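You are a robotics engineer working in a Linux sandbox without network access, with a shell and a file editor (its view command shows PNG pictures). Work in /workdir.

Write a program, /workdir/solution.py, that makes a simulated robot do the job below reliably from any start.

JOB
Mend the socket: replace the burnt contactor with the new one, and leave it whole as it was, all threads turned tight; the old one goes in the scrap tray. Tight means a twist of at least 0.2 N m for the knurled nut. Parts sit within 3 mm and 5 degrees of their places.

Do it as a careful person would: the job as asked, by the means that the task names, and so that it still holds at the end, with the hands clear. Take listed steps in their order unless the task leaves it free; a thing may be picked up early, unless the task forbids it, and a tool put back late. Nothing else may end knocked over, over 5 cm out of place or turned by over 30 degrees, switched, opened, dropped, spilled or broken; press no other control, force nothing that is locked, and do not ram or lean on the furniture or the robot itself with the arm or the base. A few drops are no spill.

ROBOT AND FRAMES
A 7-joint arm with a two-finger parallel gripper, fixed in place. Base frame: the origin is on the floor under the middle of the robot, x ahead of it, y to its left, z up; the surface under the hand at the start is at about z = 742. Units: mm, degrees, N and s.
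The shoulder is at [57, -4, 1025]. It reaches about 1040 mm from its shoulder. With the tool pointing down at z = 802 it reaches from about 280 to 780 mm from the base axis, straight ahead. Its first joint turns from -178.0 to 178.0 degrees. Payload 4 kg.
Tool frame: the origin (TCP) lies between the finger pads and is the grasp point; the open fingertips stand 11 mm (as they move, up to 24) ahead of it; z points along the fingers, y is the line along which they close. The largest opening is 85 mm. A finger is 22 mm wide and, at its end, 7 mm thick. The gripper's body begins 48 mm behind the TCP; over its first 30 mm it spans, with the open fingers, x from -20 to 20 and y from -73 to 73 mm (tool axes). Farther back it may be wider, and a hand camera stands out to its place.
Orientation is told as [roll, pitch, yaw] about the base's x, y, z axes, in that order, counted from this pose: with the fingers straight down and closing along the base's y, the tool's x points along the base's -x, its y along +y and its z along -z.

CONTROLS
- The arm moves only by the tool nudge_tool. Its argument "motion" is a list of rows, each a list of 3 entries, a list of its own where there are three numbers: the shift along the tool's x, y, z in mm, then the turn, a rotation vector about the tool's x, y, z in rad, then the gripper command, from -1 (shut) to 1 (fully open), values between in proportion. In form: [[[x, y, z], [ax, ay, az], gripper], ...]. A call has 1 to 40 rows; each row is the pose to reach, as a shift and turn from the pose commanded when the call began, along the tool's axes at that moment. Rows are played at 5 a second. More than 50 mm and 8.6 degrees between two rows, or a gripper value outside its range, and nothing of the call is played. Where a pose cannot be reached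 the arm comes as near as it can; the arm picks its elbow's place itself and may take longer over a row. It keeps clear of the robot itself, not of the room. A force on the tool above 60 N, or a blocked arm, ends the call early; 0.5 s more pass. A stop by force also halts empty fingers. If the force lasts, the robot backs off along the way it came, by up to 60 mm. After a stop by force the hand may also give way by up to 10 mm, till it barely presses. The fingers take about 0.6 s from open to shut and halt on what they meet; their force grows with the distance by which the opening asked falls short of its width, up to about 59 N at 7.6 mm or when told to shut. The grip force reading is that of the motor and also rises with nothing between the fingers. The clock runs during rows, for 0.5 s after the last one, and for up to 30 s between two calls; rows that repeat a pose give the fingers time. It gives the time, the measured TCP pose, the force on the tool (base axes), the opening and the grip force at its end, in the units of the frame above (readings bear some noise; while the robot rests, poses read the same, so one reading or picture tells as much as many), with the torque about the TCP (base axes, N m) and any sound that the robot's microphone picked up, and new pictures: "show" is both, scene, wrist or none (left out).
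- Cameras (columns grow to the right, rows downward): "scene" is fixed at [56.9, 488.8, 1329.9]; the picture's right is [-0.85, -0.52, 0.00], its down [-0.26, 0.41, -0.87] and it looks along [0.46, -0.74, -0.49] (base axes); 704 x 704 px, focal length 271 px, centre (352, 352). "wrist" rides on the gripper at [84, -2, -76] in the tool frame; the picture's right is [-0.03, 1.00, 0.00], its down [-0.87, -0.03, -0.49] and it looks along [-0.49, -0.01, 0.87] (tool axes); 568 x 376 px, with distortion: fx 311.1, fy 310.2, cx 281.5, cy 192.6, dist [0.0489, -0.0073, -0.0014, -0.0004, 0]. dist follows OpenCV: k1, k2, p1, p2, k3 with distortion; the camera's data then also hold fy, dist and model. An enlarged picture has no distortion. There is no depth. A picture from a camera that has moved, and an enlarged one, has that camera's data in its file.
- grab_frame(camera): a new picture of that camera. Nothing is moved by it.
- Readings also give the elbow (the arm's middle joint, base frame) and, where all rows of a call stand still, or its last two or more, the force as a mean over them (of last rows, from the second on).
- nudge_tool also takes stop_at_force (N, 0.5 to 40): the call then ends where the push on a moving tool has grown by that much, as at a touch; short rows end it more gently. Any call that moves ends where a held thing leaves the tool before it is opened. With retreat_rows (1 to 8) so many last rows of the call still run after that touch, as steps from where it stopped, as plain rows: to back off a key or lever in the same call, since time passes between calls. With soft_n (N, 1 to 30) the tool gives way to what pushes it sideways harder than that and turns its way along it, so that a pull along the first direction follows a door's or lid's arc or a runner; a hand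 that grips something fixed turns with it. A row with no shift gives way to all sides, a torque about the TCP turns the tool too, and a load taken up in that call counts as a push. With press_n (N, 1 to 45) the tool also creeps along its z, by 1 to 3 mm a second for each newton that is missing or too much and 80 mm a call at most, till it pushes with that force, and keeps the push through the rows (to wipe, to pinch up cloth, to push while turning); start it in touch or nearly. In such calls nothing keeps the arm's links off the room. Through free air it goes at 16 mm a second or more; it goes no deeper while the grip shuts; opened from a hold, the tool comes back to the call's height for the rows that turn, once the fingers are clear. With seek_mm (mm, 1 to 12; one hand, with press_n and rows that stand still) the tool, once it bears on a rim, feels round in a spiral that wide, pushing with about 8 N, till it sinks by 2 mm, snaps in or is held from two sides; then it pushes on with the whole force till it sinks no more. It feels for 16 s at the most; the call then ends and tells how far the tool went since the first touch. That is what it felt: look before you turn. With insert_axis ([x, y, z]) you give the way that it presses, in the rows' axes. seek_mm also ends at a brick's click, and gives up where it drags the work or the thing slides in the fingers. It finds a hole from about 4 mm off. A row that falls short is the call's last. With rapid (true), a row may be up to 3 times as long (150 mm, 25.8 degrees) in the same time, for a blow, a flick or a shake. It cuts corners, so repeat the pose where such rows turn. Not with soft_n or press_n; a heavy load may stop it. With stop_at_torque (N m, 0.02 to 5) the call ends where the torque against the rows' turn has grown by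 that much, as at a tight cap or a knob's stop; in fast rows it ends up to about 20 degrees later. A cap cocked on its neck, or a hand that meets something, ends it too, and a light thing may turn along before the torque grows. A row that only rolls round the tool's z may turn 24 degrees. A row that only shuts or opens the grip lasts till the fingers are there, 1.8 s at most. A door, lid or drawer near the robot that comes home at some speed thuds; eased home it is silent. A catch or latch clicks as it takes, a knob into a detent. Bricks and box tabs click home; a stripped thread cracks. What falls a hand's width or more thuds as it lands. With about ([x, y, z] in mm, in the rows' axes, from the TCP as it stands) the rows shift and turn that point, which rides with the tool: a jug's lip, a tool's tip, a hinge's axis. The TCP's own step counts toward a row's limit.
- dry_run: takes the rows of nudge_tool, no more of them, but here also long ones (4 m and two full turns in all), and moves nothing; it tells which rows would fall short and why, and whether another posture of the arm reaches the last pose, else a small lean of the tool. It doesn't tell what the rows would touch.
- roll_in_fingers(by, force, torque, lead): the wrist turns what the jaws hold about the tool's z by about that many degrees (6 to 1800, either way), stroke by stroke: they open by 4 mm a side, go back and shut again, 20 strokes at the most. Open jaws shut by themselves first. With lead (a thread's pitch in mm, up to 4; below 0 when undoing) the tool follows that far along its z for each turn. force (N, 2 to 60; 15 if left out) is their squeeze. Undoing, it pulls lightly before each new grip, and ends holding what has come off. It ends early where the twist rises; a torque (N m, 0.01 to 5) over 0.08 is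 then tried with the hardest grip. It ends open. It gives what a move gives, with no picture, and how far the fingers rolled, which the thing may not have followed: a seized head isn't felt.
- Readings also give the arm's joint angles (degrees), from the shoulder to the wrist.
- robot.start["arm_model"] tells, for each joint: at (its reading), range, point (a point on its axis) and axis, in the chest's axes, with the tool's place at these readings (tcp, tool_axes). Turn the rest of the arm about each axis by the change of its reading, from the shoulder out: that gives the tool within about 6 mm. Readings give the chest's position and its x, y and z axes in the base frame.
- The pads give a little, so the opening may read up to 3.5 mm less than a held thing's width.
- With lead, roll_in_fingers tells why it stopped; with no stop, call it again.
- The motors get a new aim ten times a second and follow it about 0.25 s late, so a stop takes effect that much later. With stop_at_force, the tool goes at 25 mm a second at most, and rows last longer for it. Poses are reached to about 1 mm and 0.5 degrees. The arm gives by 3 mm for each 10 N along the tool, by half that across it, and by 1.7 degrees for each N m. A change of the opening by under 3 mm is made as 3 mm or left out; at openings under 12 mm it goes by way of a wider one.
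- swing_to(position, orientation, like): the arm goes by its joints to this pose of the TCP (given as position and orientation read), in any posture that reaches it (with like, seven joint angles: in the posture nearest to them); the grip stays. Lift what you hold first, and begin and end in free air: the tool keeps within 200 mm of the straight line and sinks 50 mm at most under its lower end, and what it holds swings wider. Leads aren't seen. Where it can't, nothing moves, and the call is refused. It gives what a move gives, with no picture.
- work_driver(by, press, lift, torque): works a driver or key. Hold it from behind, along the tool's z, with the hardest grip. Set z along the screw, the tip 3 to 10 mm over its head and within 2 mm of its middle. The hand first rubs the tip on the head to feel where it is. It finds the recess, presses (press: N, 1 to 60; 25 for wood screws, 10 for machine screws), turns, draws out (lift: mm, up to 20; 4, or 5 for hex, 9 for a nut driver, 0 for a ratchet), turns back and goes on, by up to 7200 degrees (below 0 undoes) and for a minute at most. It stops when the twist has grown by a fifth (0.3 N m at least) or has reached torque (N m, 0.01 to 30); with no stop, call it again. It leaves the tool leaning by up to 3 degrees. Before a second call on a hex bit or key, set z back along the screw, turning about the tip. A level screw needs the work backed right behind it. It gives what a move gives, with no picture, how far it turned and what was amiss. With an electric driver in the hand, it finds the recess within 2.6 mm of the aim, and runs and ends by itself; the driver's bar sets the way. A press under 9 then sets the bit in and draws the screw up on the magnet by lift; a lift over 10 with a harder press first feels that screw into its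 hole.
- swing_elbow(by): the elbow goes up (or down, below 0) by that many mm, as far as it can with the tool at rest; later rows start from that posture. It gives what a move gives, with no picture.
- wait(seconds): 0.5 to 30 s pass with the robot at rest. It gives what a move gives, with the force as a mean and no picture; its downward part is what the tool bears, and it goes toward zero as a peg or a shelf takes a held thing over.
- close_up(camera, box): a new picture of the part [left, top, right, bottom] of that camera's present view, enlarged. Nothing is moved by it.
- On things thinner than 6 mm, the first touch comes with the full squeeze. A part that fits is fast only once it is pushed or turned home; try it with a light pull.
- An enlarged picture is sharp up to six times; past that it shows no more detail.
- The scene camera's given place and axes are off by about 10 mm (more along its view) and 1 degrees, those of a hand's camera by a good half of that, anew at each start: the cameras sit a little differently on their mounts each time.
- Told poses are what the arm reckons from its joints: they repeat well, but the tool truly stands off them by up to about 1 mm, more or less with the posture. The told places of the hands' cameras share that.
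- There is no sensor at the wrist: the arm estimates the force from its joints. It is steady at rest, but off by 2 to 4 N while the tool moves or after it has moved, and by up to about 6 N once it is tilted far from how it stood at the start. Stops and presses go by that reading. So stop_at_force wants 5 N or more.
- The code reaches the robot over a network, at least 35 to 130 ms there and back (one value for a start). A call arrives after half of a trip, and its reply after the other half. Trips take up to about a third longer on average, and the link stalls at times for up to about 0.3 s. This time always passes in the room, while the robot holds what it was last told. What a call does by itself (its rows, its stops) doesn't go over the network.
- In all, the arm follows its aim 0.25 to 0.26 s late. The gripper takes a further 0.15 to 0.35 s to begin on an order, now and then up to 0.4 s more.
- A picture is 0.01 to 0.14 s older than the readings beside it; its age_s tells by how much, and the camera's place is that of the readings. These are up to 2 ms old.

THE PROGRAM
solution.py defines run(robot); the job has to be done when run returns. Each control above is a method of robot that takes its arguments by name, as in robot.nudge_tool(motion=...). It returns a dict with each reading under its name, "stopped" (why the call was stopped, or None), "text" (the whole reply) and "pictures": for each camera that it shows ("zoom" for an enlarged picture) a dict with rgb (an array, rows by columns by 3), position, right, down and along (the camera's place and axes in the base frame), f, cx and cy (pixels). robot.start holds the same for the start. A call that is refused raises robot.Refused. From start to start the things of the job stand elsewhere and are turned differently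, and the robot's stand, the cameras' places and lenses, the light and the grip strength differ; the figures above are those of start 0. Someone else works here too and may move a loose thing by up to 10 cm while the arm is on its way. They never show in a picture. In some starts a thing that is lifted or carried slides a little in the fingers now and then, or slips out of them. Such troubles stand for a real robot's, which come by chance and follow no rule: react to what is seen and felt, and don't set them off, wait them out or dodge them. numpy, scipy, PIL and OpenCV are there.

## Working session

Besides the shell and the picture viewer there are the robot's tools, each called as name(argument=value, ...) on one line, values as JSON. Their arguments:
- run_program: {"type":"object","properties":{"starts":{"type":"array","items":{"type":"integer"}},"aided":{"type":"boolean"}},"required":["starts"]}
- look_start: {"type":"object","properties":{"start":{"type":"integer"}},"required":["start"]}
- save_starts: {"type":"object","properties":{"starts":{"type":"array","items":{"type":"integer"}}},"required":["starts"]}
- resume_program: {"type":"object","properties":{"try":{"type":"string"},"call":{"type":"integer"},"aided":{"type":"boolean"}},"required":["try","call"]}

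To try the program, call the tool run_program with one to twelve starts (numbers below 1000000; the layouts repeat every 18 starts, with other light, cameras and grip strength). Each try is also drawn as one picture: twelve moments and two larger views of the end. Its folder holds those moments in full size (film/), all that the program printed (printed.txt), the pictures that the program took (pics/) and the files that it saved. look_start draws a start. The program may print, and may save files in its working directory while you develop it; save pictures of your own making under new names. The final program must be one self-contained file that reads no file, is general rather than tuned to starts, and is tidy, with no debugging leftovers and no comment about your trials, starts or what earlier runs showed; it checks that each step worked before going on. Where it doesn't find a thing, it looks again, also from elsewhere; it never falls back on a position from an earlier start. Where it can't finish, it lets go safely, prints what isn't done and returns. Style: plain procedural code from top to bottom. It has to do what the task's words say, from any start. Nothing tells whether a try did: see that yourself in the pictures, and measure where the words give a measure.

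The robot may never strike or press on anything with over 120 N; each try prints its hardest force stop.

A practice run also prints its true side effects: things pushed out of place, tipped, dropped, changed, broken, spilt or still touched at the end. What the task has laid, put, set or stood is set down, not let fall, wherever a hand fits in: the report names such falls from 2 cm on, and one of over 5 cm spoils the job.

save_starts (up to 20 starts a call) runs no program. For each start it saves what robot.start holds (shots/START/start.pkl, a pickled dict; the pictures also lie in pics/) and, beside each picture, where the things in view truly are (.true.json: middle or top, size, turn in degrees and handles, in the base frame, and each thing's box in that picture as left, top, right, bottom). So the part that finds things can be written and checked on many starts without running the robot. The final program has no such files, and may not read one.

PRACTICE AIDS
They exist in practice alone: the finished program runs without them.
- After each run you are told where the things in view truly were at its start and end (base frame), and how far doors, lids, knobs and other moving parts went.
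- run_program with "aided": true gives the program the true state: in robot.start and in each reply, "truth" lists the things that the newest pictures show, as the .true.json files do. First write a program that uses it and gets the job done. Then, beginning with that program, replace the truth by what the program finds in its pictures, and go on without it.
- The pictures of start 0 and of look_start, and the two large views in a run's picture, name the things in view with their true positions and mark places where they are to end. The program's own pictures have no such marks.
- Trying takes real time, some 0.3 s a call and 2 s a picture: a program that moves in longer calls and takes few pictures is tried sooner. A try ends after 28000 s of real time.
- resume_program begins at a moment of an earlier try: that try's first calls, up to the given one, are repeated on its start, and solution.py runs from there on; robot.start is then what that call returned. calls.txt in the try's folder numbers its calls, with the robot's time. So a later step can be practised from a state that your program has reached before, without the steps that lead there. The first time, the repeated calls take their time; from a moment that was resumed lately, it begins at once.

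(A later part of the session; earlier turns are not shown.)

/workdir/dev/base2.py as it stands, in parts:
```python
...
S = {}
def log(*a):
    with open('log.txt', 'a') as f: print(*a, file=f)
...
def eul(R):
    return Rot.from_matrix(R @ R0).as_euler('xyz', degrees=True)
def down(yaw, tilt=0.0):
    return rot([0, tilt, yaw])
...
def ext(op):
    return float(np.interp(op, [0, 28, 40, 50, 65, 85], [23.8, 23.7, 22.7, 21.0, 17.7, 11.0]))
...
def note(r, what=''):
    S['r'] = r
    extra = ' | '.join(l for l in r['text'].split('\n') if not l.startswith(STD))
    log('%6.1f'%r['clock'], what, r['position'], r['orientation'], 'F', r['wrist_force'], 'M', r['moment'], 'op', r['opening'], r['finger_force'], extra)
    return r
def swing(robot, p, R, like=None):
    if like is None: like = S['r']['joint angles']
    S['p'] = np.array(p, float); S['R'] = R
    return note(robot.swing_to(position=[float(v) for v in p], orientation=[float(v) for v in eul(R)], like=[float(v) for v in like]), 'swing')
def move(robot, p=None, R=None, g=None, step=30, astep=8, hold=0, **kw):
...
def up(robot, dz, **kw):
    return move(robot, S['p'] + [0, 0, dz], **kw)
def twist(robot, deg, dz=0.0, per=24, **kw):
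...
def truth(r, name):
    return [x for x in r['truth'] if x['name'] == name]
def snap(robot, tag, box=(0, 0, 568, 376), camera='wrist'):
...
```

View /workdir/pics/m.png

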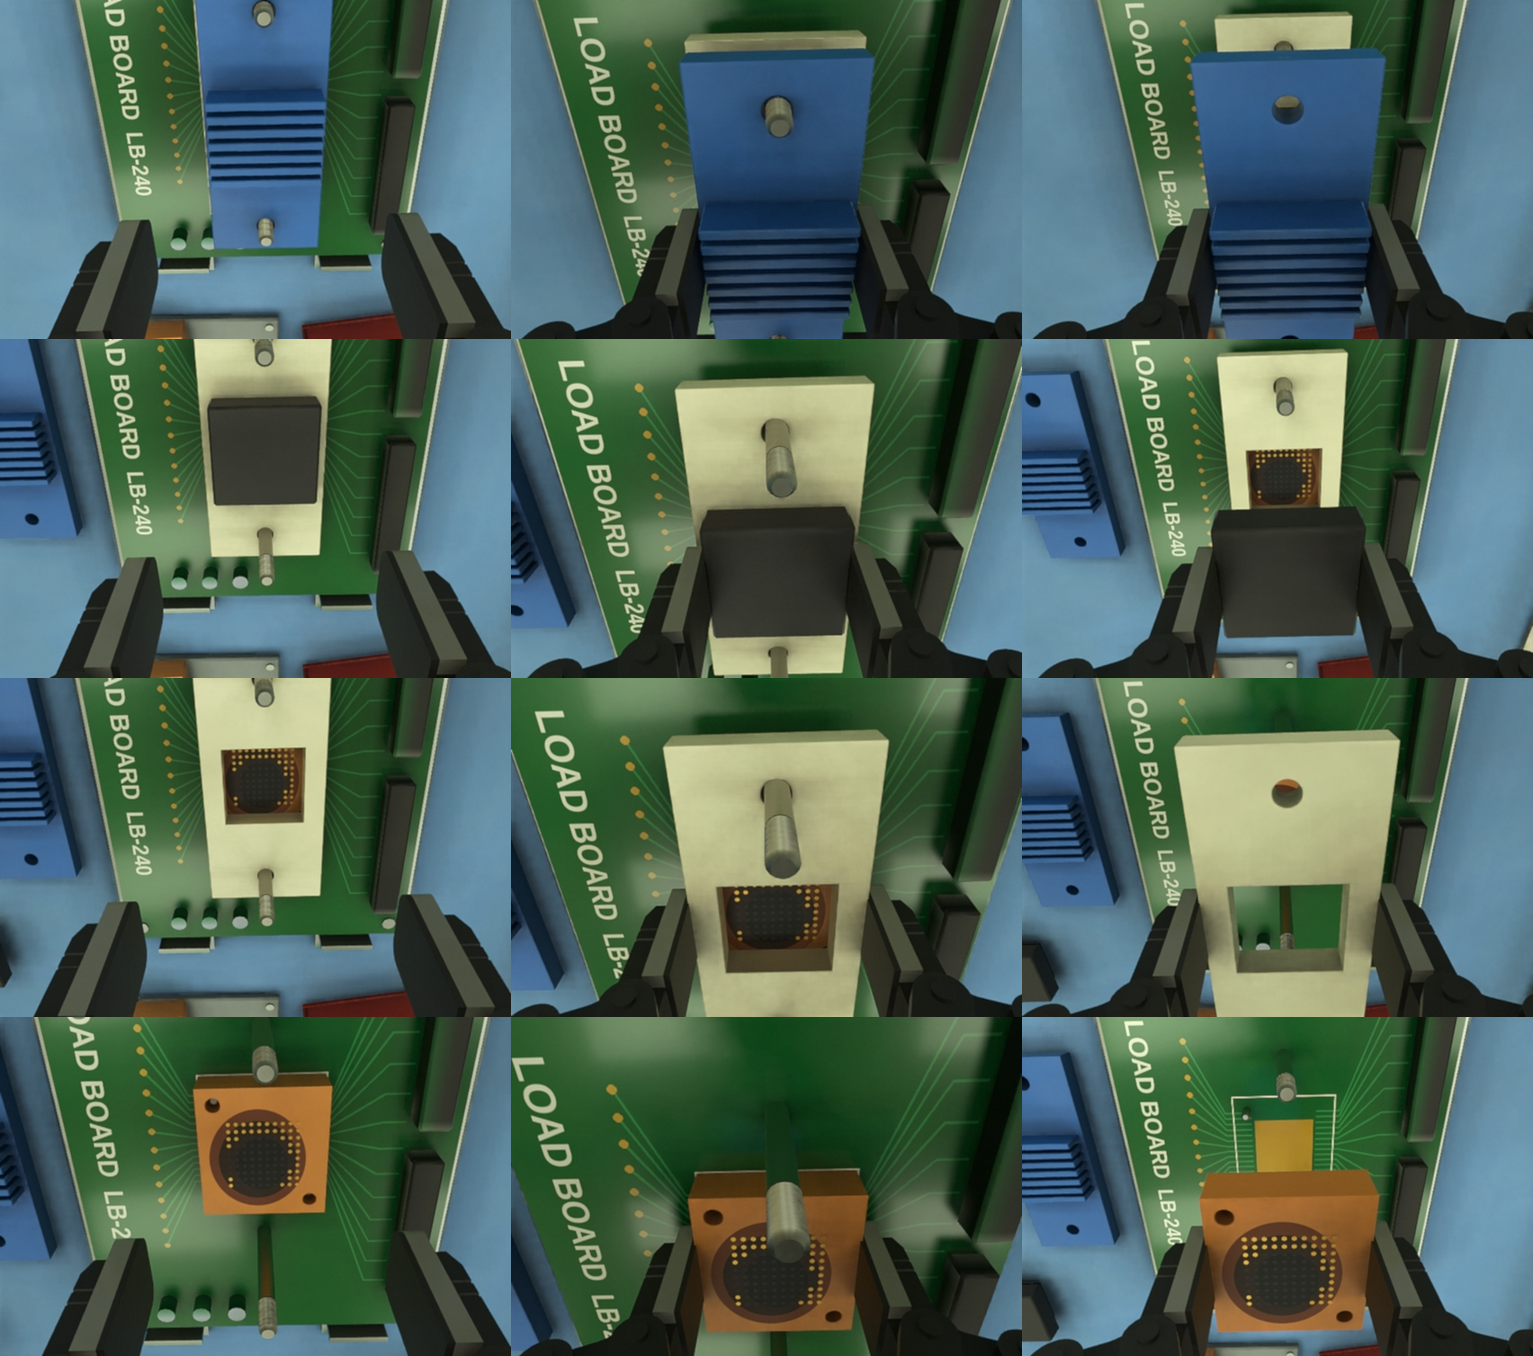

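View /workdir/pics/m2.png

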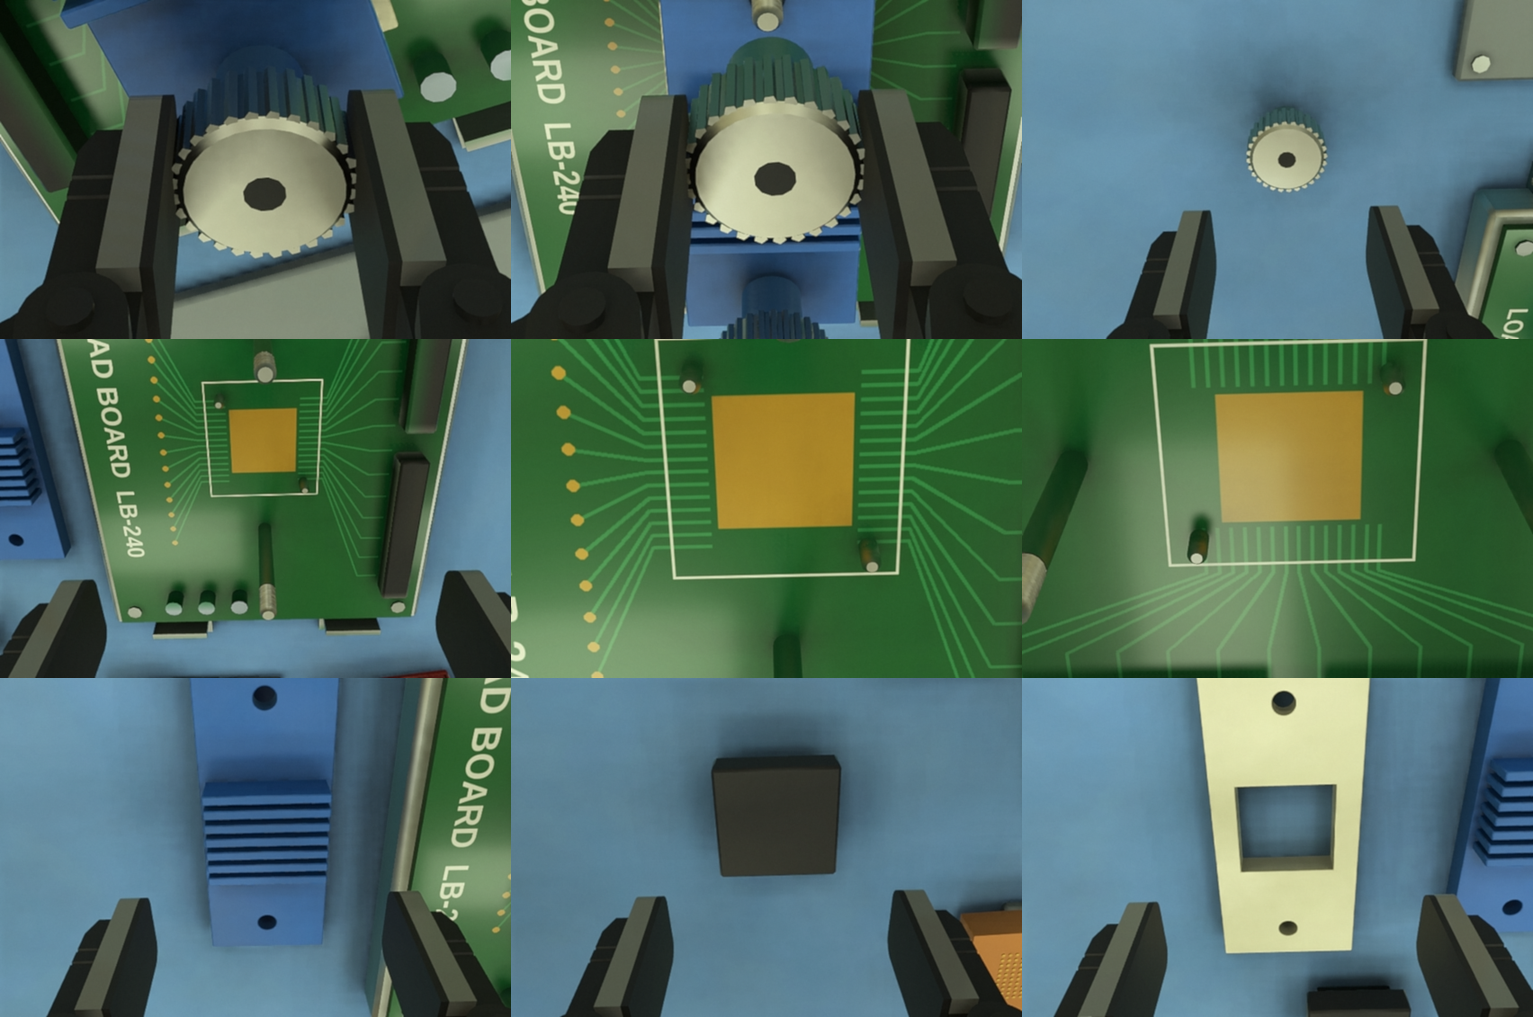

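View /workdir/pics/m3.png

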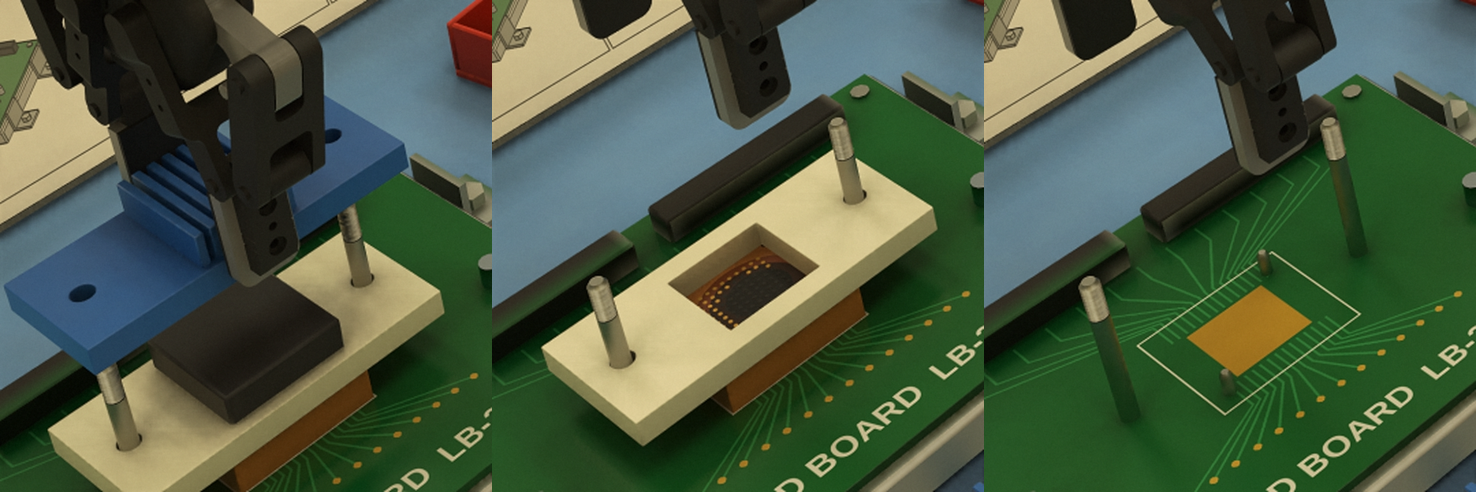

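```bash
cd /workdir && cat dev/base2.py - > solution.py <<'EOF'
def probe(robot, B, ztop, zhome, offs, name):
    ux = down(-95)[:2, 0]; uy = down(-95)[:2, 1]
    for a, b in offs:
        q = B + a * ux + b * uy
        move(robot, [*q, ztop + 3], hold=1)
        r = move(robot, [*q, zhome - 4], step=1, stop_at_force=8)
        e = np.array(r['position'][:2]) - B
        log('PROBE', name, a, b, 'at %.1f %.1f' % (e @ ux, e @ uy), 'dz %.1f' % (r['position'][2] - zhome), r['wrist_force'], r['moment'])
        if (a, b) != offs[-1]: move(robot, [*q, ztop + 3], step=4)
def run(robot):
    S['r'] = robot.start; S['g'] = 1
    B = np.array([603., 170.3])
    swing(robot, [503, -26, 860], down(178))
    move(robot, [503, -26, 751 + ext(49)], g=63, step=15); move(robot, g=0); up(robot, 80); snap(robot, 'new_held', (74, 60, 494, 338))
    twist(robot, 87); move(robot, [*B, S['p'][2]]); 
    h = 768 + ext(49)
    probe(robot, B, h + 10, h, [(0,3),(0,2),(0,1.5),(0,1),(0,-1),(0,-1.5),(0,-2),(1,0),(-1,0),(0,0)], 'contactor')
    snap(robot, 'new_grip', (74, 60, 494, 338))
    move(robot, g=63); move(robot, [*B, 860]); snap(robot, 'new_over', (114, 90, 454, 315))
    for name, w, tip, foot, park, top in (('frame', 53, 781, 780, [380, 170], 827), ('pusher', 45, 793, 784, [400, 60], 791), ('bridge', 47, 805, 804, [470, 170], 827)):
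        move(robot, [*park, 870], g=w + 14); move(robot, [*park, 742 + tip - foot + ext(w)], step=15); move(robot, g=0)
        move(robot, [*park, 870]);  snap(robot, name + '_held', (74, 60, 494, 338)); move(robot, [*B, 870])
        h = tip + ext(w)
        probe(robot, B, h + top - foot, max(h, h + top - foot - 10), [(0,3),(0,2),(0,1.5),(0,-1.5),(0,-2),(0,0)], name)
        move(robot, [*B, h - 4], step=1.5, stop_at_force=8)
        move(robot, g=w + 14); move(robot, [*B, 900]); snap(robot, name + '_over', (114, 90, 454, 315))
    for k, (N, park) in enumerate((([607.2, 216], [450, 329.5]), ([599., 124.6], [400, 280]))):
        move(robot, [*park, 900], g=42); move(robot, [*park, 742 + 40], step=15); move(robot, g=22)
        move(robot, [*park, 890]); snap(robot, 'nutheld', (190, 190, 390, 322)); move(robot, [*N, 890])
        probe(robot, np.array(N), 868, 861, [(0,3),(0,2),(0,1.5),(0,1),(0,-1),(0,-1.5),(0,0)] if k == 0 else [(0,0)], 'nut')
        twist(robot, 100)
        for i in range(12):
            move(robot, g=22)
            if i == 0: up(robot, -1.5)
            r = twist(robot, -300, dz=-0.89, stop_at_torque=0.6)
            stop = r['stopped']
            if i == 0:
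                up(robot, 5.5, hold=2); up(robot, -4)
            if stop:
                note(robot.wait(seconds=0.5), 'wait')
                for j in range(4): twist(robot, -3)
            move(robot, g=36)
            r = snap(robot, 'nutturn', (190, 190, 390, 322)); log([(t['centre'], t['yaw'], t['tilt']) for t in truth(r, 'knurled nut')])
            if stop: break
            twist(robot, 300)
        if k == 1:
            r = note(robot.roll_in_fingers(by=90, force=20, torque=0.5), 'roll')
            S['R'] = down(r['orientation'][2])
            r = snap(robot, 'nutturn', (190, 190, 390, 322)); log([(t['centre'], t['yaw'], t['tilt']) for t in truth(r, 'knurled nut')])
        up(robot, 45)
        twist(robot, 200 - ((eul(S['R'])[2] + 300) % 360) + 5)
EOF
```

```text
(no output)
```

resume_program(try="006_start0", call=209, aided=true)

```text
start 0: the program ran to its end; ended at 931 s after 288 calls; force stops 0; side effects: none; picture: runs/007_start0/film.png
truly, at the start (base frame, mm): contactor middle [503.0, -26.0, 755.0], turned 178.0 degrees; guide frame middle [603.0, 170.0, 786.0], turned -95.0 degrees; pusher block middle [603.0, 170.0, 794.0], turned -95.0 degrees; finned bridge middle [603.0, 170.0, 816.0], turned -95.0 degrees; knurled nut middle [607.0, 216.0, 829.0], turned -95.0 degrees; knurled nut middle [599.0, 125.0, 830.0], turned 46.0 degrees; burnt contactor middle [603.0, 170.0, 773.0], turned -95.0 degrees; scrap top [663.0, -83.0, 746.0], turned -86.0 degrees; scrap tray middle [663.0, -83.0, 756.0], turned -86.0 degrees
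truly, at the end (base frame, mm): contactor middle [603.0, 170.0, 773.0], turned -95.0 degrees; guide frame middle [604.0, 171.0, 786.0], turned -95.0 degrees; pusher block middle [603.0, 170.0, 794.0], turned -95.0 degrees; finned bridge middle [603.0, 171.0, 818.0], turned -95.0 degrees; knurled nut middle [607.0, 216.0, 827.0], turned -165.0 degrees; knurled nut middle [599.0, 126.0, 837.0], turned -113.0 degrees; burnt contactor middle [663.0, -83.0, 753.0], turned -176.0 degrees; scrap top [663.0, -83.0, 746.0], turned -86.0 degrees; scrap tray middle [663.0, -83.0, 756.0], turned -86.0 degrees; leaflet middle [885.0, 84.0, 882.0], turned -94.0 degrees
```

```bash
cd /workdir; grep PROBE runs/007_start0/log.txt | cut -c1-260; awk '/PROBE nut 0 0/{f=1} f' runs/007_start0/log.txt | grep -v "twist 300" | grep -v "move .* op 36" | cut -c1-250 | sed -n '1,12p;25,48p'; tail -14 runs/007_start0/log.txt | cut -c1-280
```

```text
PROBE contactor 0 3 at 0.5 3.6 dz 10.5 [0.6, 0.9, 1.8] [-0.29, -0.05, 0.01]
PROBE contactor 0 2 at 0.0 2.8 dz 10.3 [0.7, -0.3, 3.4] [0.01, -0.16, -0.02]
PROBE contactor 0 1.5 at -0.1 0.6 dz 0.8 [-0.1, -0.7, 2.2] [-0.01, -0.04, 0.07]
PROBE contactor 0 1 at -0.4 0.6 dz 0.9 [0.9, 1.1, 3.7] [0.03, -0.08, 0.2]
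PROBE contactor 0 -1 at -0.3 -0.3 dz 0.5 [1.6, -0.8, 3.6] [0.01, -0.07, 0.08]
PROBE contactor 0 -1.5 at -0.3 -0.2 dz 0.7 [2.7, -0.3, 1.2] [-0.01, -0.03, 0.04]
PROBE contactor 0 -2 at 0.1 -1.4 dz 10.3 [0.7, 0.5, 1.9] [-0.23, -0.07, 0.09]
PROBE contactor 1 0 at 1.5 0.9 dz 10.3 [-1.1, -0.6, 1.2] [0.08, -0.27, 0.08]
PROBE contactor -1 0 at -1.1 0.5 dz 0.9 [0.3, 0.3, 2.3] [-0.08, 0.04, 0.15]
PROBE contactor 0 0 at -0.2 0.2 dz 1.0 [1.5, -0.2, 2.4] [0.02, 0.09, 0.01]
PROBE frame 0 3 at 0.2 3.9 dz 8.3 [0.6, -0.6, 2.0] [0.21, -0.17, 0.07]
PROBE frame 0 2 at -0.2 1.6 dz 8.1 [1.1, 1.4, 2.0] [0.06, -0.03, 0.23]
PROBE frame 0 1.5 at 0.1 1.7 dz 8.2 [-0.3, 0.5, 1.2] [0.06, -0.24, 0.13]
PROBE frame 0 -1.5 at -0.2 -0.6 dz -3.6 [3.5, 0.9, 2.2] [0.17, 0.09, 0.01]
PROBE frame 0 -2 at 0.1 -0.7 dz -3.8 [2.8, 0.1, 2.4] [-0.05, -0.21, 0.05]
PROBE frame 0 0 at 0.5 -0.1 dz -3.6 [0.1, -0.4, 2.0] [0.04, -0.26, 0.08]
PROBE pusher 0 3 at 0.1 3.9 dz 7.1 [-0.1, 0.6, 2.1] [-0.14, -0.13, 0.17]
PROBE pusher 0 2 at 0.7 2.3 dz 7.0 [0.2, 0.3, 1.3] [0.06, -0.14, 0.02]
PROBE pusher 0 1.5 at -0.4 1.6 dz 6.8 [0.5, 1.4, 0.5] [-0.2, -0.14, 0.1]
PROBE pusher 0 -1.5 at 0.3 -1.2 dz 7.0 [1.2, 1.0, 1.1] [-0.14, 0.03, 0.07]
PROBE pusher 0 -2 at 0.2 -1.7 dz 7.0 [0.9, 0.2, 1.9] [0.09, -0.01, -0.06]
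PROBE pusher 0 0 at -0.2 0.2 dz -0.1 [1.4, 0.0, 2.7] [-0.01, 0.11, 0.05]
PROBE bridge 0 3 at 0.3 3.4 dz 8.3 [0.9, 0.2, -1.9] [-0.09, -0.08, 0.04]
PROBE bridge 0 2 at 0.2 2.0 dz 8.3 [-0.8, 0.0, -0.3] [0.01, -0.24, 0.09]
PROBE bridge 0 1.5 at 0.0 1.2 dz 7.8 [0.1, 0.3, 0.0] [0.14, 0.21, 0.14]
PROBE bridge 0 -1.5 at 0.0 -0.6 dz -3.6 [2.8, 0.0, -0.7] [0.04, -0.27, -0.12]
PROBE bridge 0 -2 at -0.5 -0.7 dz -3.6 [3.8, -0.2, -0.8] [0.01, -0.11, -0.21]
PROBE bridge 0 0 at 0.0 0.2 dz -3.9 [1.4, 1.2, -0.9] [-0.08, 0.05, 0.13]
PROBE nut 0 3 at 0.2 3.0 dz 5.1 [0.8, 0.0, 2.0] [0.04, -0.11, 0.16]
PROBE nut 0 2 at 0.7 1.9 dz 5.0 [0.0, -0.4, 2.9] [0.1, -0.17, 0.07]
PROBE nut 0 1.5 at 0.0 1.5 dz 4.6 [-0.3, 0.4, 1.4] [0.0, -0.17, 0.04]
PROBE nut 0 1 at -0.2 0.9 dz 4.2 [1.1, -0.3, 0.5] [-0.07, 0.09, -0.05]
PROBE nut 0 -1 at 0.1 0.1 dz 0.7 [2.3, 0.5, 2.9] [0.15, -0.26, 0.04]
PROBE nut 0 -1.5 at -0.1 -1.7 dz 5.0 [0.2, 0.7, 2.3] [-0.01, -0.17, 0.28]
PROBE nut 0 0 at 0.1 0.2 dz 0.9 [0.7, -0.5, 2.3] [0.16, -0.16, 0.07]
PROBE nut 0 0 at -0.5 0.5 dz 3.2 [-0.3, 0.9, 1.7] [-0.16, -0.16, 0.24]
PROBE nut 0 0 at 0.1 0.2 dz 0.9 [0.7, -0.5, 2.3] [0.16, -0.16, 0.07]
 606.1 twist 100 [607.5, 215.8, 862.7] [0.0, 0.1, 3.2] F [-0.4, 0.2, 3.6] M [-0.03, -0.12, -0.9] op 28.0 35.5 
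 606.9 move [607.2 216.  861.9] [607.5, 215.8, 862.7] [0.0, 0.1, 3.3] F [0.2, 0.3, 3.5] M [0.01, -0.12, -0.82] op 28.0 35.3 
 607.7 move [607.2 216.  860.4] [607.5, 215.8, 862.7] [0.0, 0.1, 3.3] F [-0.7, -0.2, 5.2] M [0.05, -0.1, -0.82] op 28.0 34.1 
 612.5 twist -300 [607.3, 215.7, 862.0] [0.0, -0.1, 65.2] F [-1.0, -0.5, 4.4] M [0.01, -0.06, 0.07] op 28.0 35.5 
 613.7 move [607.2 216.  865. ] [607.3, 215.7, 862.1] [0.0, -0.1, 65.2] F [1.2, 0.0, -6.7] M [0.04, -0.17, 0.04] op 28.0 35.0 
 614.5 move [607.2 216.  861. ] [607.3, 215.7, 862.0] [0.0, -0.1, 65.2] F [-1.0, -0.6, 0.8] M [0.01, -0.12, 0.03] op 28.0 35.0 
[([607.0, 216.0, 835.0], 48.0, 0), ([400.0, 280.0, 756.0], -114.0, 0)]
 622.4 move [607.2 216.  861. ] [607.1, 215.8, 861.1] [0.1, 0.0, 5.0] F [1.3, 0.1, 1.0] M [-0.1, -0.08, 0.05] op 28.4 34.2 
 627.2 twist -300 [607.3, 215.5, 860.0] [0.0, -0.1, 64.9] F [0.8, -1.0, 1.0] M [-0.01, -0.19, 0.05] op 28.4 34.7 
[([607.0, 216.0, 834.0], 108.0, 0), ([400.0, 280.0, 756.0], -114.0, 0)]
 634.6 move [607.2 216.  860.1] [606.9, 215.8, 859.9] [-0.1, 0.2, 5.0] F [0.2, 0.8, 1.5] M [-0.06, -0.07, 0.12] op 28.0 34.9 
 690.5 twist -300 [607.3, 215.6, 855.5] [0.1, 0.0, 65.0] F [0.7, -0.5, 0.3] M [-0.01, -0.2, 0.14] op 28.4 34.8 
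[([607.0, 216.0, 830.0], 47.0, 0), ([400.0, 280.0, 756.0], -114.0, 0)]
 698.2 move [607.2 216.  855.7] [607.2, 215.8, 855.9] [0.0, -0.1, 5.2] F [1.1, 0.3, 0.8] M [-0.13, 0.1, 0.11] op 28.4 34.8 
 703.2 twist -300 [607.5, 215.6, 854.9] [0.0, -0.1, 64.9] F [-1.8, 1.3, 1.7] M [-0.34, -0.44, 0.16] op 28.4 34.7 
[([607.0, 216.0, 829.0], 106.0, 0), ([400.0, 280.0, 756.0], -114.0, 0)]
 711.0 move [607.2 216.  854.8] [607.7, 215.8, 855.0] [0.2, -0.2, 5.0] F [0.1, 0.2, 0.4] M [0.06, -0.16, 0.14] op 27.6 34.9 
 716.0 twist -300 [607.6, 215.9, 854.2] [0.1, 0.0, 64.8] F [0.9, -0.9, 3.7] M [0.27, -0.2, -0.04] op 27.6 34.8 
[([607.0, 216.0, 828.0], 166.0, 0), ([400.0, 280.0, 756.0], -114.0, 0)]
 723.6 move [607.2 216.  853.9] [607.6, 216.0, 853.7] [0.0, -0.2, 5.1] F [0.3, 0.5, 1.1] M [-0.07, -0.22, 0.08] op 28.4 34.5 
 729.2 twist -300 [607.6, 215.8, 853.0] [-0.1, 0.0, 65.4] F [-0.6, -0.2, 0.8] M [0.09, -0.26, 0.24] op 28.4 34.8 
[([607.0, 216.0, 827.0], -134.0, 0), ([400.0, 280.0, 756.0], -114.0, 0)]
 736.5 move [607.2 216.  853. ] [607.4, 215.8, 853.2] [0.1, -0.1, 5.0] F [0.7, 1.0, 0.8] M [-0.15, 0.01, -0.03] op 28.4 35.1 
 738.2 twist -300 [607.4, 215.9, 853.1] [0.1, -0.1, -32.8] F [0.2, -1.0, -0.5] M [-0.02, -0.32, 0.04] op 28.4 35.1 stopped in row 2: the torque grew by the amount asked; the commanded pose is now the measured one
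 739.3 wait [607.4, 215.9, 853.1] [0.1, -0.1, -32.6] F [0.2, -1.0, -0.4] M [0.12, -0.29, 0.1] op 28.4 34.8 
 740.0 twist -3 [607.4, 215.9, 853.1] [0.1, -0.1, -35.1] F [0.6, 0.7, 0.0] M [-0.02, -0.27, 0.33] op 28.4 35.0 
 740.8 twist -3 [607.4, 216.0, 853.1] [0.1, -0.1, -37.0] F [0.7, -0.3, 0.2] M [0.03, -0.12, 1.05] op 28.4 34.6 
 741.6 twist -3 [607.2, 216.2, 853.1] [0.1, -0.1, -39.9] F [0.3, -0.4, 1.5] M [0.09, -0.17, 0.97] op 28.4 34.8 
 742.3 twist -3 [606.7, 216.5, 852.9] [0.1, -0.1, -43.0] F [0.0, 0.4, 0.9] M [0.05, -0.18, 0.64] op 28.0 34.5 
[([607.0, 216.0, 827.0], -170.0, 0), ([400.0, 280.0, 756.0], -114.0, 0)]
 745.8 twist -50 [607.5, 216.5, 899.2] [0.1, -0.1, -94.7] F [-0.5, -0.2, -0.2] M [0.09, -0.18, -0.11] op 36.0 0.1 
 747.9 move [400. 280. 900.] [398.9, 279.0, 899.1] [0.1, 0.1, -94.8] F [1.8, -0.1, 0.2] M [-0.06, 0.15, 0.01] op 42.0 0.0 
 750.1 move [400. 280. 782.] [399.3, 278.7, 781.3] [-0.1, 0.0, -94.8] F [1.1, 0.6, 2.1] M [-0.21, 0.0, -0.03] op 42.0 0.0 
 751.5 move [400. 280. 782.] [399.6, 278.8, 781.3] [0.0, 0.1, -94.8] F [1.0, 0.8, 1.7] M [-0.13, -0.04, -0.1] op 28.4 34.6 
 753.0 move [400. 280. 890.] [399.4, 278.6, 890.5] [0.0, 0.1, -94.8] F [-1.3, 0.2, -0.9] M [0.06, -0.41, 0.03] op 28.4 35.0 
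 896.4 move [599.  124.6 855.3] [599.8, 125.8, 856.7] [0.2, 0.0, 5.5] F [1.3, 2.5, 2.3] M [0.19, -0.2, 0.29] op 28.8 34.6 
 901.2 twist -300 [598.2, 125.4, 857.3] [0.4, 0.0, 65.0] F [-3.7, 2.2, 4.3] M [0.24, 0.02, 0.08] op 28.4 34.4 
 902.8 move [599.  124.6 854.4] [598.1, 125.2, 857.4] [0.4, 0.0, 64.9] F [0.1, 0.5, 0.2] M [0.05, -0.13, 0.01] op 36.4 0.0 
[([607.0, 216.0, 827.0], -165.0, 0), ([599.0, 126.0, 837.0], -82.0, 6)]
 907.7 twist 300 [600.4, 124.2, 854.9] [0.1, -0.2, 5.3] F [0.7, 1.0, 0.7] M [0.01, -0.26, 0.21] op 36.4 0.1 
 909.5 move [599.  124.6 854.4] [599.7, 125.9, 854.6] [0.1, -0.2, 5.2] F [1.8, 2.7, 0.5] M [0.0, -0.01, -0.01] op 29.3 34.7 
 914.3 twist -300 [598.3, 125.4, 855.1] [0.0, -0.1, 64.7] F [-2.9, -0.7, 4.5] M [0.27, 0.11, 0.12] op 28.8 34.0 
 916.2 move [599.  124.6 853.5] [598.2, 125.4, 855.2] [0.0, 0.0, 64.6] F [0.9, -1.0, 1.6] M [0.24, 0.01, 0.09] op 36.4 0.1 
[([607.0, 216.0, 827.0], -165.0, 0), ([599.0, 126.0, 837.0], -24.0, 6)]
 921.1 twist 300 [600.1, 124.4, 854.0] [0.0, -0.2, 5.3] F [1.4, 0.6, 0.2] M [-0.06, 0.09, 0.22] op 36.4 0.1 
 928.6 roll [600.3, 123.5, 855.2] [0.2, 0.0, -84.7] F [-0.3, 0.8, 1.7] M [-0.07, -0.09, -0.04] op 42.0 0.2 fingers rolled: 90.0 | strokes: 2
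[([607.0, 216.0, 827.0], -165.0, 0), ([599.0, 126.0, 837.0], -113.0, 6)]
 930.1 move [599.  124.6 898.5] [599.4, 123.2, 900.0] [0.2, 0.0, -84.7] F [0.4, 0.1, -0.9] M [-0.12, 0.05, -0.01] op 36.0 0.2 
 930.9 twist -10 [600.3, 123.8, 899.6] [0.1, 0.0, -94.9] F [0.3, -1.0, -0.2] M [0.18, 0.04, -0.02] op 36.0 0.1 
```

```bash
cd /workdir && sed -i "s/r\['finger_force'\], extra)/r['finger_force'], 'J', [int(j) for j in r['joint angles']], extra)/" dev/base2.py && cat dev/base2.py - > solution.py <<'EOF'
def nat(p, yaw):
    az = np.degrees(np.arctan2(p[1], p[0] - 60))
    return [az, 45, 0, 75, 0, 60, (yaw - az) % 360 - 180]
def sw(robot, p, yaw, tilt=0):
    return swing(robot, p, down(yaw, tilt), nat(p, yaw))
def run(robot):
    S['r'] = robot.start; S['g'] = 1
    pickle.dump(dict(robot.start), open('start.pkl', 'wb'))
    b = truth(robot.start, 'finned bridge')[0]; B = np.array(b['centre']); wy = b['yaw']
    az = np.degrees(np.arctan2(B[1], B[0] - 60)); rad = np.hypot(B[1], B[0] - 60)
    p0 = robot.start['position']; az0 = np.degrees(np.arctan2(p0[1], p0[0] - 60))
    pol = lambda a, r, z: [60 + r * np.cos(np.radians(a)), r * np.sin(np.radians(a)), z]
    sw(robot, pol(az0, 450, 1130), az0 + 180, 30); snap(robot, 'survey')
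    sw(robot, pol(az, 430, 1080), az + 180, 30); r = snap(robot, 'survey')
    snap(robot, 'surveyzoom', (194, 30, 374, 170))
    for dy in (80, 0, -90, -180):
        sw(robot, pol(az, min(rad, 660), B[2] + 125), wy + dy); snap(robot, 'cal', (100, 70, 468, 314))
    sw(robot, pol(az, min(rad, 660) - 70, B[2] + 190), wy); snap(robot, 'cal', (200, 70, 500, 270))
    sw(robot, [B[0], B[1], B[2] + 70], wy); snap(robot, 'cal', (30, 40, 538, 376))
    move(robot, g=0); move(robot, [B[0], B[1], B[2] + 41]); up(robot, -12, step=1, stop_at_force=6); snap(robot, 'touch'); up(robot, 40); move(robot, g=85)
    c = truth(r, 'contactor') or truth(robot.start, 'contactor')
    if c:
        c = c[0]; C = np.array(c['centre'])
        sw(robot, [C[0], C[1], 900], wy); snap(robot, 'new', (154, 90, 414, 263))
    c = truth(r, 'scrap')
    if c:
        C = np.array(c[0]['top']); a = np.degrees(np.arctan2(C[1], C[0] - 60))
        sw(robot, pol(a, min(660, np.hypot(C[1], C[0] - 60)), 930), wy); snap(robot, 'tray')
EOF
```

```text
(no output)
```

run_program(starts=[0,1,3,4,7,8,11,13,14,16,17,9], aided=true)

```text
start 0: the program ran to its end; ended at 57 s after 27 calls; force stops 0; side effects: none; picture: runs/008_start0/film.png
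truly, at the start (base frame, mm): contactor middle [503.0, -26.0, 755.0], turned 178.0 degrees; guide frame middle [603.0, 170.0, 786.0], turned -95.0 degrees; pusher block middle [603.0, 170.0, 794.0], turned -95.0 degrees; finned bridge middle [603.0, 170.0, 816.0], turned -95.0 degrees; knurled nut middle [607.0, 216.0, 829.0], turned -95.0 degrees; knurled nut middle [599.0, 125.0, 830.0], turned 46.0 degrees; burnt contactor middle [603.0, 170.0, 773.0], turned -95.0 degrees; scrap top [663.0, -83.0, 746.0], turned -86.0 degrees; scrap tray middle [663.0, -83.0, 756.0], turned -86.0 degrees
truly, at the end (base frame, mm): contactor middle [503.0, -26.0, 755.0], turned 178.0 degrees; guide frame middle [603.0, 170.0, 786.0], turned -95.0 degrees; pusher block middle [603.0, 170.0, 794.0], turned -95.0 degrees; finned bridge middle [603.0, 170.0, 816.0], turned -95.0 degrees; knurled nut middle [607.0, 216.0, 829.0], turned -95.0 degrees; knurled nut middle [599.0, 125.0, 830.0], turned 46.0 degrees; burnt contactor middle [603.0, 170.0, 773.0], turned -95.0 degrees; scrap top [663.0, -83.0, 746.0], turned -86.0 degrees; scrap tray middle [663.0, -83.0, 756.0], turned -86.0 degrees; leaflet middle [885.0, 84.0, 882.0], turned -94.0 degrees

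start 1: the program ran to its end; ended at 56 s after 27 calls; force stops 0; side effects: none; picture: runs/008_start1/film.png
truly, at the start (base frame, mm): contactor middle [598.0, 74.0, 761.0], turned 31.0 degrees; guide frame middle [685.0, 294.0, 788.0], turned -95.0 degrees; pusher block middle [685.0, 294.0, 796.0], turned -95.0 degrees; finned bridge middle [685.0, 294.0, 816.0], turned -95.0 degrees; knurled nut middle [689.0, 336.0, 828.0], turned -95.0 degrees; knurled nut middle [681.0, 251.0, 830.0], turned 67.0 degrees; burnt contactor middle [685.0, 294.0, 776.0], turned -95.0 degrees; scrap top [768.0, 46.0, 751.0], turned -100.0 degrees
truly, at the end (base frame, mm): contactor middle [598.0, 74.0, 761.0], turned 31.0 degrees; guide frame middle [685.0, 294.0, 788.0], turned -95.0 degrees; pusher block middle [685.0, 294.0, 796.0], turned -95.0 degrees; finned bridge middle [685.0, 294.0, 816.0], turned -95.0 degrees; knurled nut middle [689.0, 336.0, 828.0], turned -95.0 degrees; knurled nut middle [681.0, 251.0, 830.0], turned 67.0 degrees; burnt contactor middle [685.0, 294.0, 776.0], turned -95.0 degrees; scrap top [768.0, 46.0, 751.0], turned -100.0 degrees; scrap tray middle [768.0, 46.0, 762.0], turned -100.0 degrees; leaflet middle [969.0, 195.0, 886.0], turned -91.0 degrees

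start 3: the program ran to its end; ended at 59 s after 27 calls; force stops 0; side effects: none; picture: runs/008_start3/film.png
truly, at the start (base frame, mm): contactor middle [511.0, 208.0, 749.0], turned -80.0 degrees; guide frame middle [671.0, 256.0, 782.0], turned -95.0 degrees; pusher block middle [671.0, 256.0, 789.0], turned -95.0 degrees; finned bridge middle [671.0, 256.0, 808.0], turned -95.0 degrees; knurled nut middle [674.0, 297.0, 822.0], turned 7.0 degrees; knurled nut middle [667.0, 214.0, 820.0], turned -95.0 degrees; burnt contactor middle [671.0, 256.0, 770.0], turned -95.0 degrees; scrap top [732.0, 18.0, 746.0], turned -104.0 degrees
truly, at the end (base frame, mm): contactor middle [511.0, 208.0, 749.0], turned -80.0 degrees; guide frame middle [671.0, 256.0, 782.0], turned -95.0 degrees; pusher block middle [671.0, 256.0, 789.0], turned -95.0 degrees; finned bridge middle [671.0, 256.0, 808.0], turned -95.0 degrees; knurled nut middle [674.0, 297.0, 822.0], turned 7.0 degrees; knurled nut middle [667.0, 214.0, 820.0], turned -95.0 degrees; burnt contactor middle [671.0, 256.0, 770.0], turned -95.0 degrees; scrap top [732.0, 18.0, 746.0], turned -104.0 degrees; scrap tray middle [732.0, 18.0, 757.0], turned -104.0 degrees; leaflet middle [958.0, 142.0, 883.0], turned -99.0 degrees

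start 4: the program ran to its end; ended at 59 s after 27 calls; force stops 0; side effects: none; picture: runs/008_start4/film.png
truly, at the start (base frame, mm): contactor middle [83.0, -430.0, 755.0], turned -90.0 degrees; guide frame middle [275.0, -546.0, 784.0], turned 178.0 degrees; pusher block middle [275.0, -546.0, 791.0], turned 178.0 degrees; finned bridge middle [275.0, -546.0, 811.0], turned 178.0 degrees; knurled nut middle [317.0, -547.0, 824.0], turned -124.0 degrees; knurled nut middle [234.0, -544.0, 825.0], turned 165.0 degrees; burnt contactor middle [275.0, -546.0, 773.0], turned 178.0 degrees; scrap top [7.0, -655.0, 748.0], turned 180.0 degrees
truly, at the end (base frame, mm): contactor middle [83.0, -430.0, 755.0], turned -90.0 degrees; guide frame middle [275.0, -546.0, 784.0], turned 178.0 degrees; pusher block middle [275.0, -546.0, 791.0], turned 178.0 degrees; finned bridge middle [275.0, -546.0, 811.0], turned 178.0 degrees; knurled nut middle [317.0, -547.0, 824.0], turned -124.0 degrees; knurled nut middle [234.0, -544.0, 825.0], turned 165.0 degrees; burnt contactor middle [275.0, -546.0, 773.0], turned 178.0 degrees; scrap top [7.0, -655.0, 748.0], turned 180.0 degrees; scrap tray middle [7.0, -655.0, 759.0], turned 180.0 degrees; leaflet middle [302.0, -827.0, 872.0], turned -178.0 degrees

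start 7: the program ran to its end; ended at 55 s after 27 calls; force stops 0; side effects: none; picture: runs/008_start7/film.png
truly, at the start (base frame, mm): contactor middle [470.0, 194.0, 740.0], turned 125.0 degrees; guide frame middle [580.0, 334.0, 776.0], turned -92.0 degrees; pusher block middle [580.0, 334.0, 784.0], turned -92.0 degrees; finned bridge middle [580.0, 334.0, 805.0], turned -92.0 degrees; knurled nut middle [582.0, 379.0, 819.0], turned -80.0 degrees; knurled nut middle [579.0, 288.0, 818.0], turned -92.0 degrees; burnt contactor middle [580.0, 334.0, 763.0], turned -92.0 degrees; scrap top [667.0, 80.0, 736.0], turned -108.0 degrees
truly, at the end (base frame, mm): contactor middle [470.0, 194.0, 740.0], turned 125.0 degrees; guide frame middle [580.0, 334.0, 776.0], turned -92.0 degrees; finned bridge middle [581.0, 334.0, 805.0], turned -92.0 degrees; knurled nut middle [582.0, 379.0, 819.0], turned -80.0 degrees; knurled nut middle [579.0, 288.0, 818.0], turned -92.0 degrees; scrap top [667.0, 80.0, 736.0], turned -108.0 degrees; scrap tray middle [667.0, 80.0, 747.0], turned -108.0 degrees; leaflet middle [868.0, 320.0, 871.0], turned -88.0 degrees

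start 8: the program ran to its end; ended at 60 s after 27 calls; force stops 0; side effects: none; picture: runs/008_start8/film.png
truly, at the start (base frame, mm): contactor middle [392.0, 336.0, 748.0], turned -139.0 degrees; guide frame middle [599.0, 316.0, 779.0], turned -87.0 degrees; finned bridge middle [599.0, 316.0, 805.0], turned -87.0 degrees; knurled nut middle [597.0, 356.0, 817.0], turned -87.0 degrees; knurled nut middle [601.0, 276.0, 817.0], turned -87.0 degrees; burnt contactor middle [599.0, 316.0, 768.0], turned -87.0 degrees; scrap top [724.0, 90.0, 745.0], turned -102.0 degrees
truly, at the end (base frame, mm): contactor middle [392.0, 336.0, 748.0], turned -139.0 degrees; guide frame middle [599.0, 316.0, 779.0], turned -87.0 degrees; finned bridge middle [599.0, 316.0, 805.0], turned -88.0 degrees; knurled nut middle [597.0, 356.0, 817.0], turned -87.0 degrees; knurled nut middle [601.0, 276.0, 817.0], turned -87.0 degrees; scrap top [724.0, 90.0, 745.0], turned -102.0 degrees; scrap tray middle [724.0, 90.0, 756.0], turned -102.0 degrees; leaflet middle [834.0, 382.0, 874.0], turned -97.0 degrees

start 11: the program ran to its end; ended at 57 s after 27 calls; force stops 0; side effects: none; picture: runs/008_start11/film.png
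truly, at the start (base frame, mm): contactor middle [308.0, -361.0, 746.0], turned 167.0 degrees; guide frame middle [393.0, -527.0, 781.0], turned -180.0 degrees; pusher block middle [393.0, -527.0, 789.0], turned -180.0 degrees; finned bridge middle [393.0, -527.0, 810.0], turned -180.0 degrees; knurled nut middle [438.0, -527.0, 824.0], turned 46.0 degrees; knurled nut middle [349.0, -527.0, 823.0], turned -180.0 degrees; burnt contactor middle [393.0, -527.0, 768.0], turned -180.0 degrees; scrap top [152.0, -642.0, 742.0], turned 174.0 degrees; scrap tray middle [152.0, -642.0, 753.0], turned 174.0 degrees
truly, at the end (base frame, mm): contactor middle [308.0, -361.0, 746.0], turned 167.0 degrees; guide frame middle [393.0, -527.0, 781.0], turned -180.0 degrees; pusher block middle [393.0, -527.0, 789.0], turned -180.0 degrees; finned bridge middle [394.0, -527.0, 810.0], turned -180.0 degrees; knurled nut middle [438.0, -527.0, 824.0], turned 46.0 degrees; knurled nut middle [349.0, -527.0, 823.0], turned -180.0 degrees; burnt contactor middle [393.0, -527.0, 768.0], turned -180.0 degrees; scrap top [152.0, -642.0, 742.0], turned 174.0 degrees; scrap tray middle [152.0, -642.0, 753.0], turned 174.0 degrees; leaflet middle [409.0, -815.0, 881.0], turned -176.0 degrees

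start 13: the program ran to its end; ended at 58 s after 27 calls; force stops 0; side effects: none; picture: runs/008_start13/film.png
truly, at the start (base frame, mm): contactor middle [96.0, -425.0, 749.0], turned 132.0 degrees; guide frame middle [348.0, -537.0, 783.0], turned -179.0 degrees; pusher block middle [348.0, -537.0, 791.0], turned -179.0 degrees; finned bridge middle [348.0, -537.0, 813.0], turned -179.0 degrees; knurled nut middle [394.0, -536.0, 826.0], turned -97.0 degrees; knurled nut middle [302.0, -538.0, 828.0], turned 3.0 degrees; burnt contactor middle [348.0, -537.0, 770.0], turned -179.0 degrees; scrap top [124.0, -648.0, 742.0], turned -160.0 degrees
truly, at the end (base frame, mm): contactor middle [96.0, -425.0, 749.0], turned 132.0 degrees; guide frame middle [348.0, -537.0, 783.0], turned -179.0 degrees; pusher block middle [348.0, -537.0, 791.0], turned -179.0 degrees; finned bridge middle [348.0, -537.0, 813.0], turned -179.0 degrees; knurled nut middle [394.0, -536.0, 826.0], turned -97.0 degrees; knurled nut middle [302.0, -538.0, 828.0], turned 3.0 degrees; burnt contactor middle [348.0, -537.0, 770.0], turned -179.0 degrees; scrap top [124.0, -648.0, 742.0], turned -160.0 degrees; scrap tray middle [124.0, -648.0, 753.0], turned -160.0 degrees; leaflet middle [428.0, -829.0, 877.0], turned 174.0 degrees

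start 14: the program ran to its end; ended at 56 s after 27 calls; force stops 0; side effects: none; picture: runs/008_start14/film.png
truly, at the start (base frame, mm): contactor middle [575.0, 176.0, 742.0], turned 104.0 degrees; guide frame middle [636.0, 329.0, 775.0], turned -90.0 degrees; pusher block middle [636.0, 329.0, 782.0], turned -90.0 degrees; finned bridge middle [636.0, 329.0, 804.0], turned -90.0 degrees; knurled nut middle [636.0, 374.0, 818.0], turned 29.0 degrees; knurled nut middle [636.0, 283.0, 818.0], turned 17.0 degrees; burnt contactor middle [636.0, 329.0, 762.0], turned -90.0 degrees; scrap top [740.0, 62.0, 735.0], turned -97.0 degrees
truly, at the end (base frame, mm): contactor middle [575.0, 176.0, 742.0], turned 104.0 degrees; guide frame middle [636.0, 329.0, 775.0], turned -90.0 degrees; pusher block middle [636.0, 329.0, 782.0], turned -90.0 degrees; finned bridge middle [636.0, 329.0, 804.0], turned -90.0 degrees; knurled nut middle [636.0, 374.0, 818.0], turned 29.0 degrees; knurled nut middle [636.0, 283.0, 818.0], turned 17.0 degrees; burnt contactor middle [636.0, 329.0, 762.0], turned -90.0 degrees; scrap top [740.0, 62.0, 735.0], turned -97.0 degrees; scrap tray middle [740.0, 62.0, 746.0], turned -97.0 degrees; leaflet middle [931.0, 245.0, 865.0], turned -96.0 degrees

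start 16: the program ran to its end; ended at 56 s after 27 calls; force stops 0; side effects: none; picture: runs/008_start16/film.png
truly, at the start (base frame, mm): contactor middle [493.0, 220.0, 745.0], turned -37.0 degrees; guide frame middle [617.0, 271.0, 778.0], turned -94.0 degrees; pusher block middle [617.0, 271.0, 786.0], turned -94.0 degrees; finned bridge middle [617.0, 271.0, 806.0], turned -94.0 degrees; knurled nut middle [620.0, 312.0, 819.0], turned -176.0 degrees; knurled nut middle [614.0, 229.0, 819.0], turned -138.0 degrees; burnt contactor middle [617.0, 271.0, 767.0], turned -94.0 degrees; scrap top [702.0, 39.0, 742.0], turned -107.0 degrees
truly, at the end (base frame, mm): contactor middle [493.0, 220.0, 745.0], turned -37.0 degrees; guide frame middle [617.0, 271.0, 778.0], turned -94.0 degrees; pusher block middle [617.0, 271.0, 786.0], turned -94.0 degrees; finned bridge middle [617.0, 271.0, 806.0], turned -94.0 degrees; knurled nut middle [620.0, 312.0, 819.0], turned -176.0 degrees; knurled nut middle [614.0, 229.0, 819.0], turned -138.0 degrees; burnt contactor middle [617.0, 271.0, 767.0], turned -94.0 degrees; scrap top [702.0, 39.0, 742.0], turned -107.0 degrees; scrap tray middle [702.0, 39.0, 753.0], turned -107.0 degrees; leaflet middle [910.0, 330.0, 863.0], turned -107.0 degrees

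start 17: the program ran to its end; ended at 59 s after 27 calls; force stops 0; side effects: none; picture: runs/008_start17/film.png
truly, at the start (base frame, mm): contactor middle [637.0, 115.0, 760.0], turned -109.0 degrees; guide frame middle [661.0, 310.0, 786.0], turned -90.0 degrees; pusher block middle [661.0, 310.0, 793.0], turned -90.0 degrees; finned bridge middle [661.0, 310.0, 813.0], turned -90.0 degrees; knurled nut middle [661.0, 351.0, 825.0], turned -90.0 degrees; knurled nut middle [662.0, 270.0, 825.0], turned -128.0 degrees; burnt contactor middle [661.0, 310.0, 775.0], turned -90.0 degrees; scrap top [765.0, 48.0, 752.0], turned -78.0 degrees; scrap tray middle [765.0, 48.0, 763.0], turned -78.0 degrees
truly, at the end (base frame, mm): contactor middle [637.0, 115.0, 760.0], turned -109.0 degrees; guide frame middle [661.0, 310.0, 787.0], turned -90.0 degrees; pusher block middle [661.0, 311.0, 794.0], turned -90.0 degrees; finned bridge middle [662.0, 311.0, 813.0], turned -90.0 degrees; knurled nut middle [661.0, 351.0, 825.0], turned -90.0 degrees; knurled nut middle [662.0, 270.0, 825.0], turned -128.0 degrees; burnt contactor middle [661.0, 310.0, 775.0], turned -90.0 degrees; scrap top [765.0, 48.0, 752.0], turned -78.0 degrees; scrap tray middle [765.0, 48.0, 763.0], turned -78.0 degrees; leaflet middle [911.0, 411.0, 883.0], turned -103.0 degrees

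start 9: the program ran to its end; ended at 58 s after 27 calls; force stops 0; side effects: none; picture: runs/008_start9/film.png
truly, at the start (base frame, mm): contactor middle [672.0, -65.0, 756.0], turned -146.0 degrees; guide frame middle [670.0, 176.0, 784.0], turned -88.0 degrees; pusher block middle [670.0, 176.0, 792.0], turned -88.0 degrees; finned bridge middle [670.0, 176.0, 812.0], turned -88.0 degrees; knurled nut middle [668.0, 219.0, 826.0], turned 41.0 degrees; knurled nut middle [671.0, 133.0, 826.0], turned -124.0 degrees; burnt contactor middle [670.0, 176.0, 772.0], turned -88.0 degrees; scrap top [768.0, -65.0, 747.0], turned -95.0 degrees
truly, at the end (base frame, mm): contactor middle [672.0, -65.0, 756.0], turned -146.0 degrees; guide frame middle [670.0, 176.0, 784.0], turned -88.0 degrees; pusher block middle [670.0, 176.0, 792.0], turned -88.0 degrees; finned bridge middle [670.0, 176.0, 812.0], turned -88.0 degrees; knurled nut middle [668.0, 219.0, 826.0], turned 41.0 degrees; knurled nut middle [671.0, 133.0, 826.0], turned -124.0 degrees; burnt contactor middle [670.0, 176.0, 772.0], turned -88.0 degrees; scrap top [768.0, -65.0, 747.0], turned -95.0 degrees; scrap tray middle [768.0, -65.0, 757.0], turned -95.0 degrees; leaflet middle [978.0, 253.0, 875.0], turned -86.0 degrees
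```

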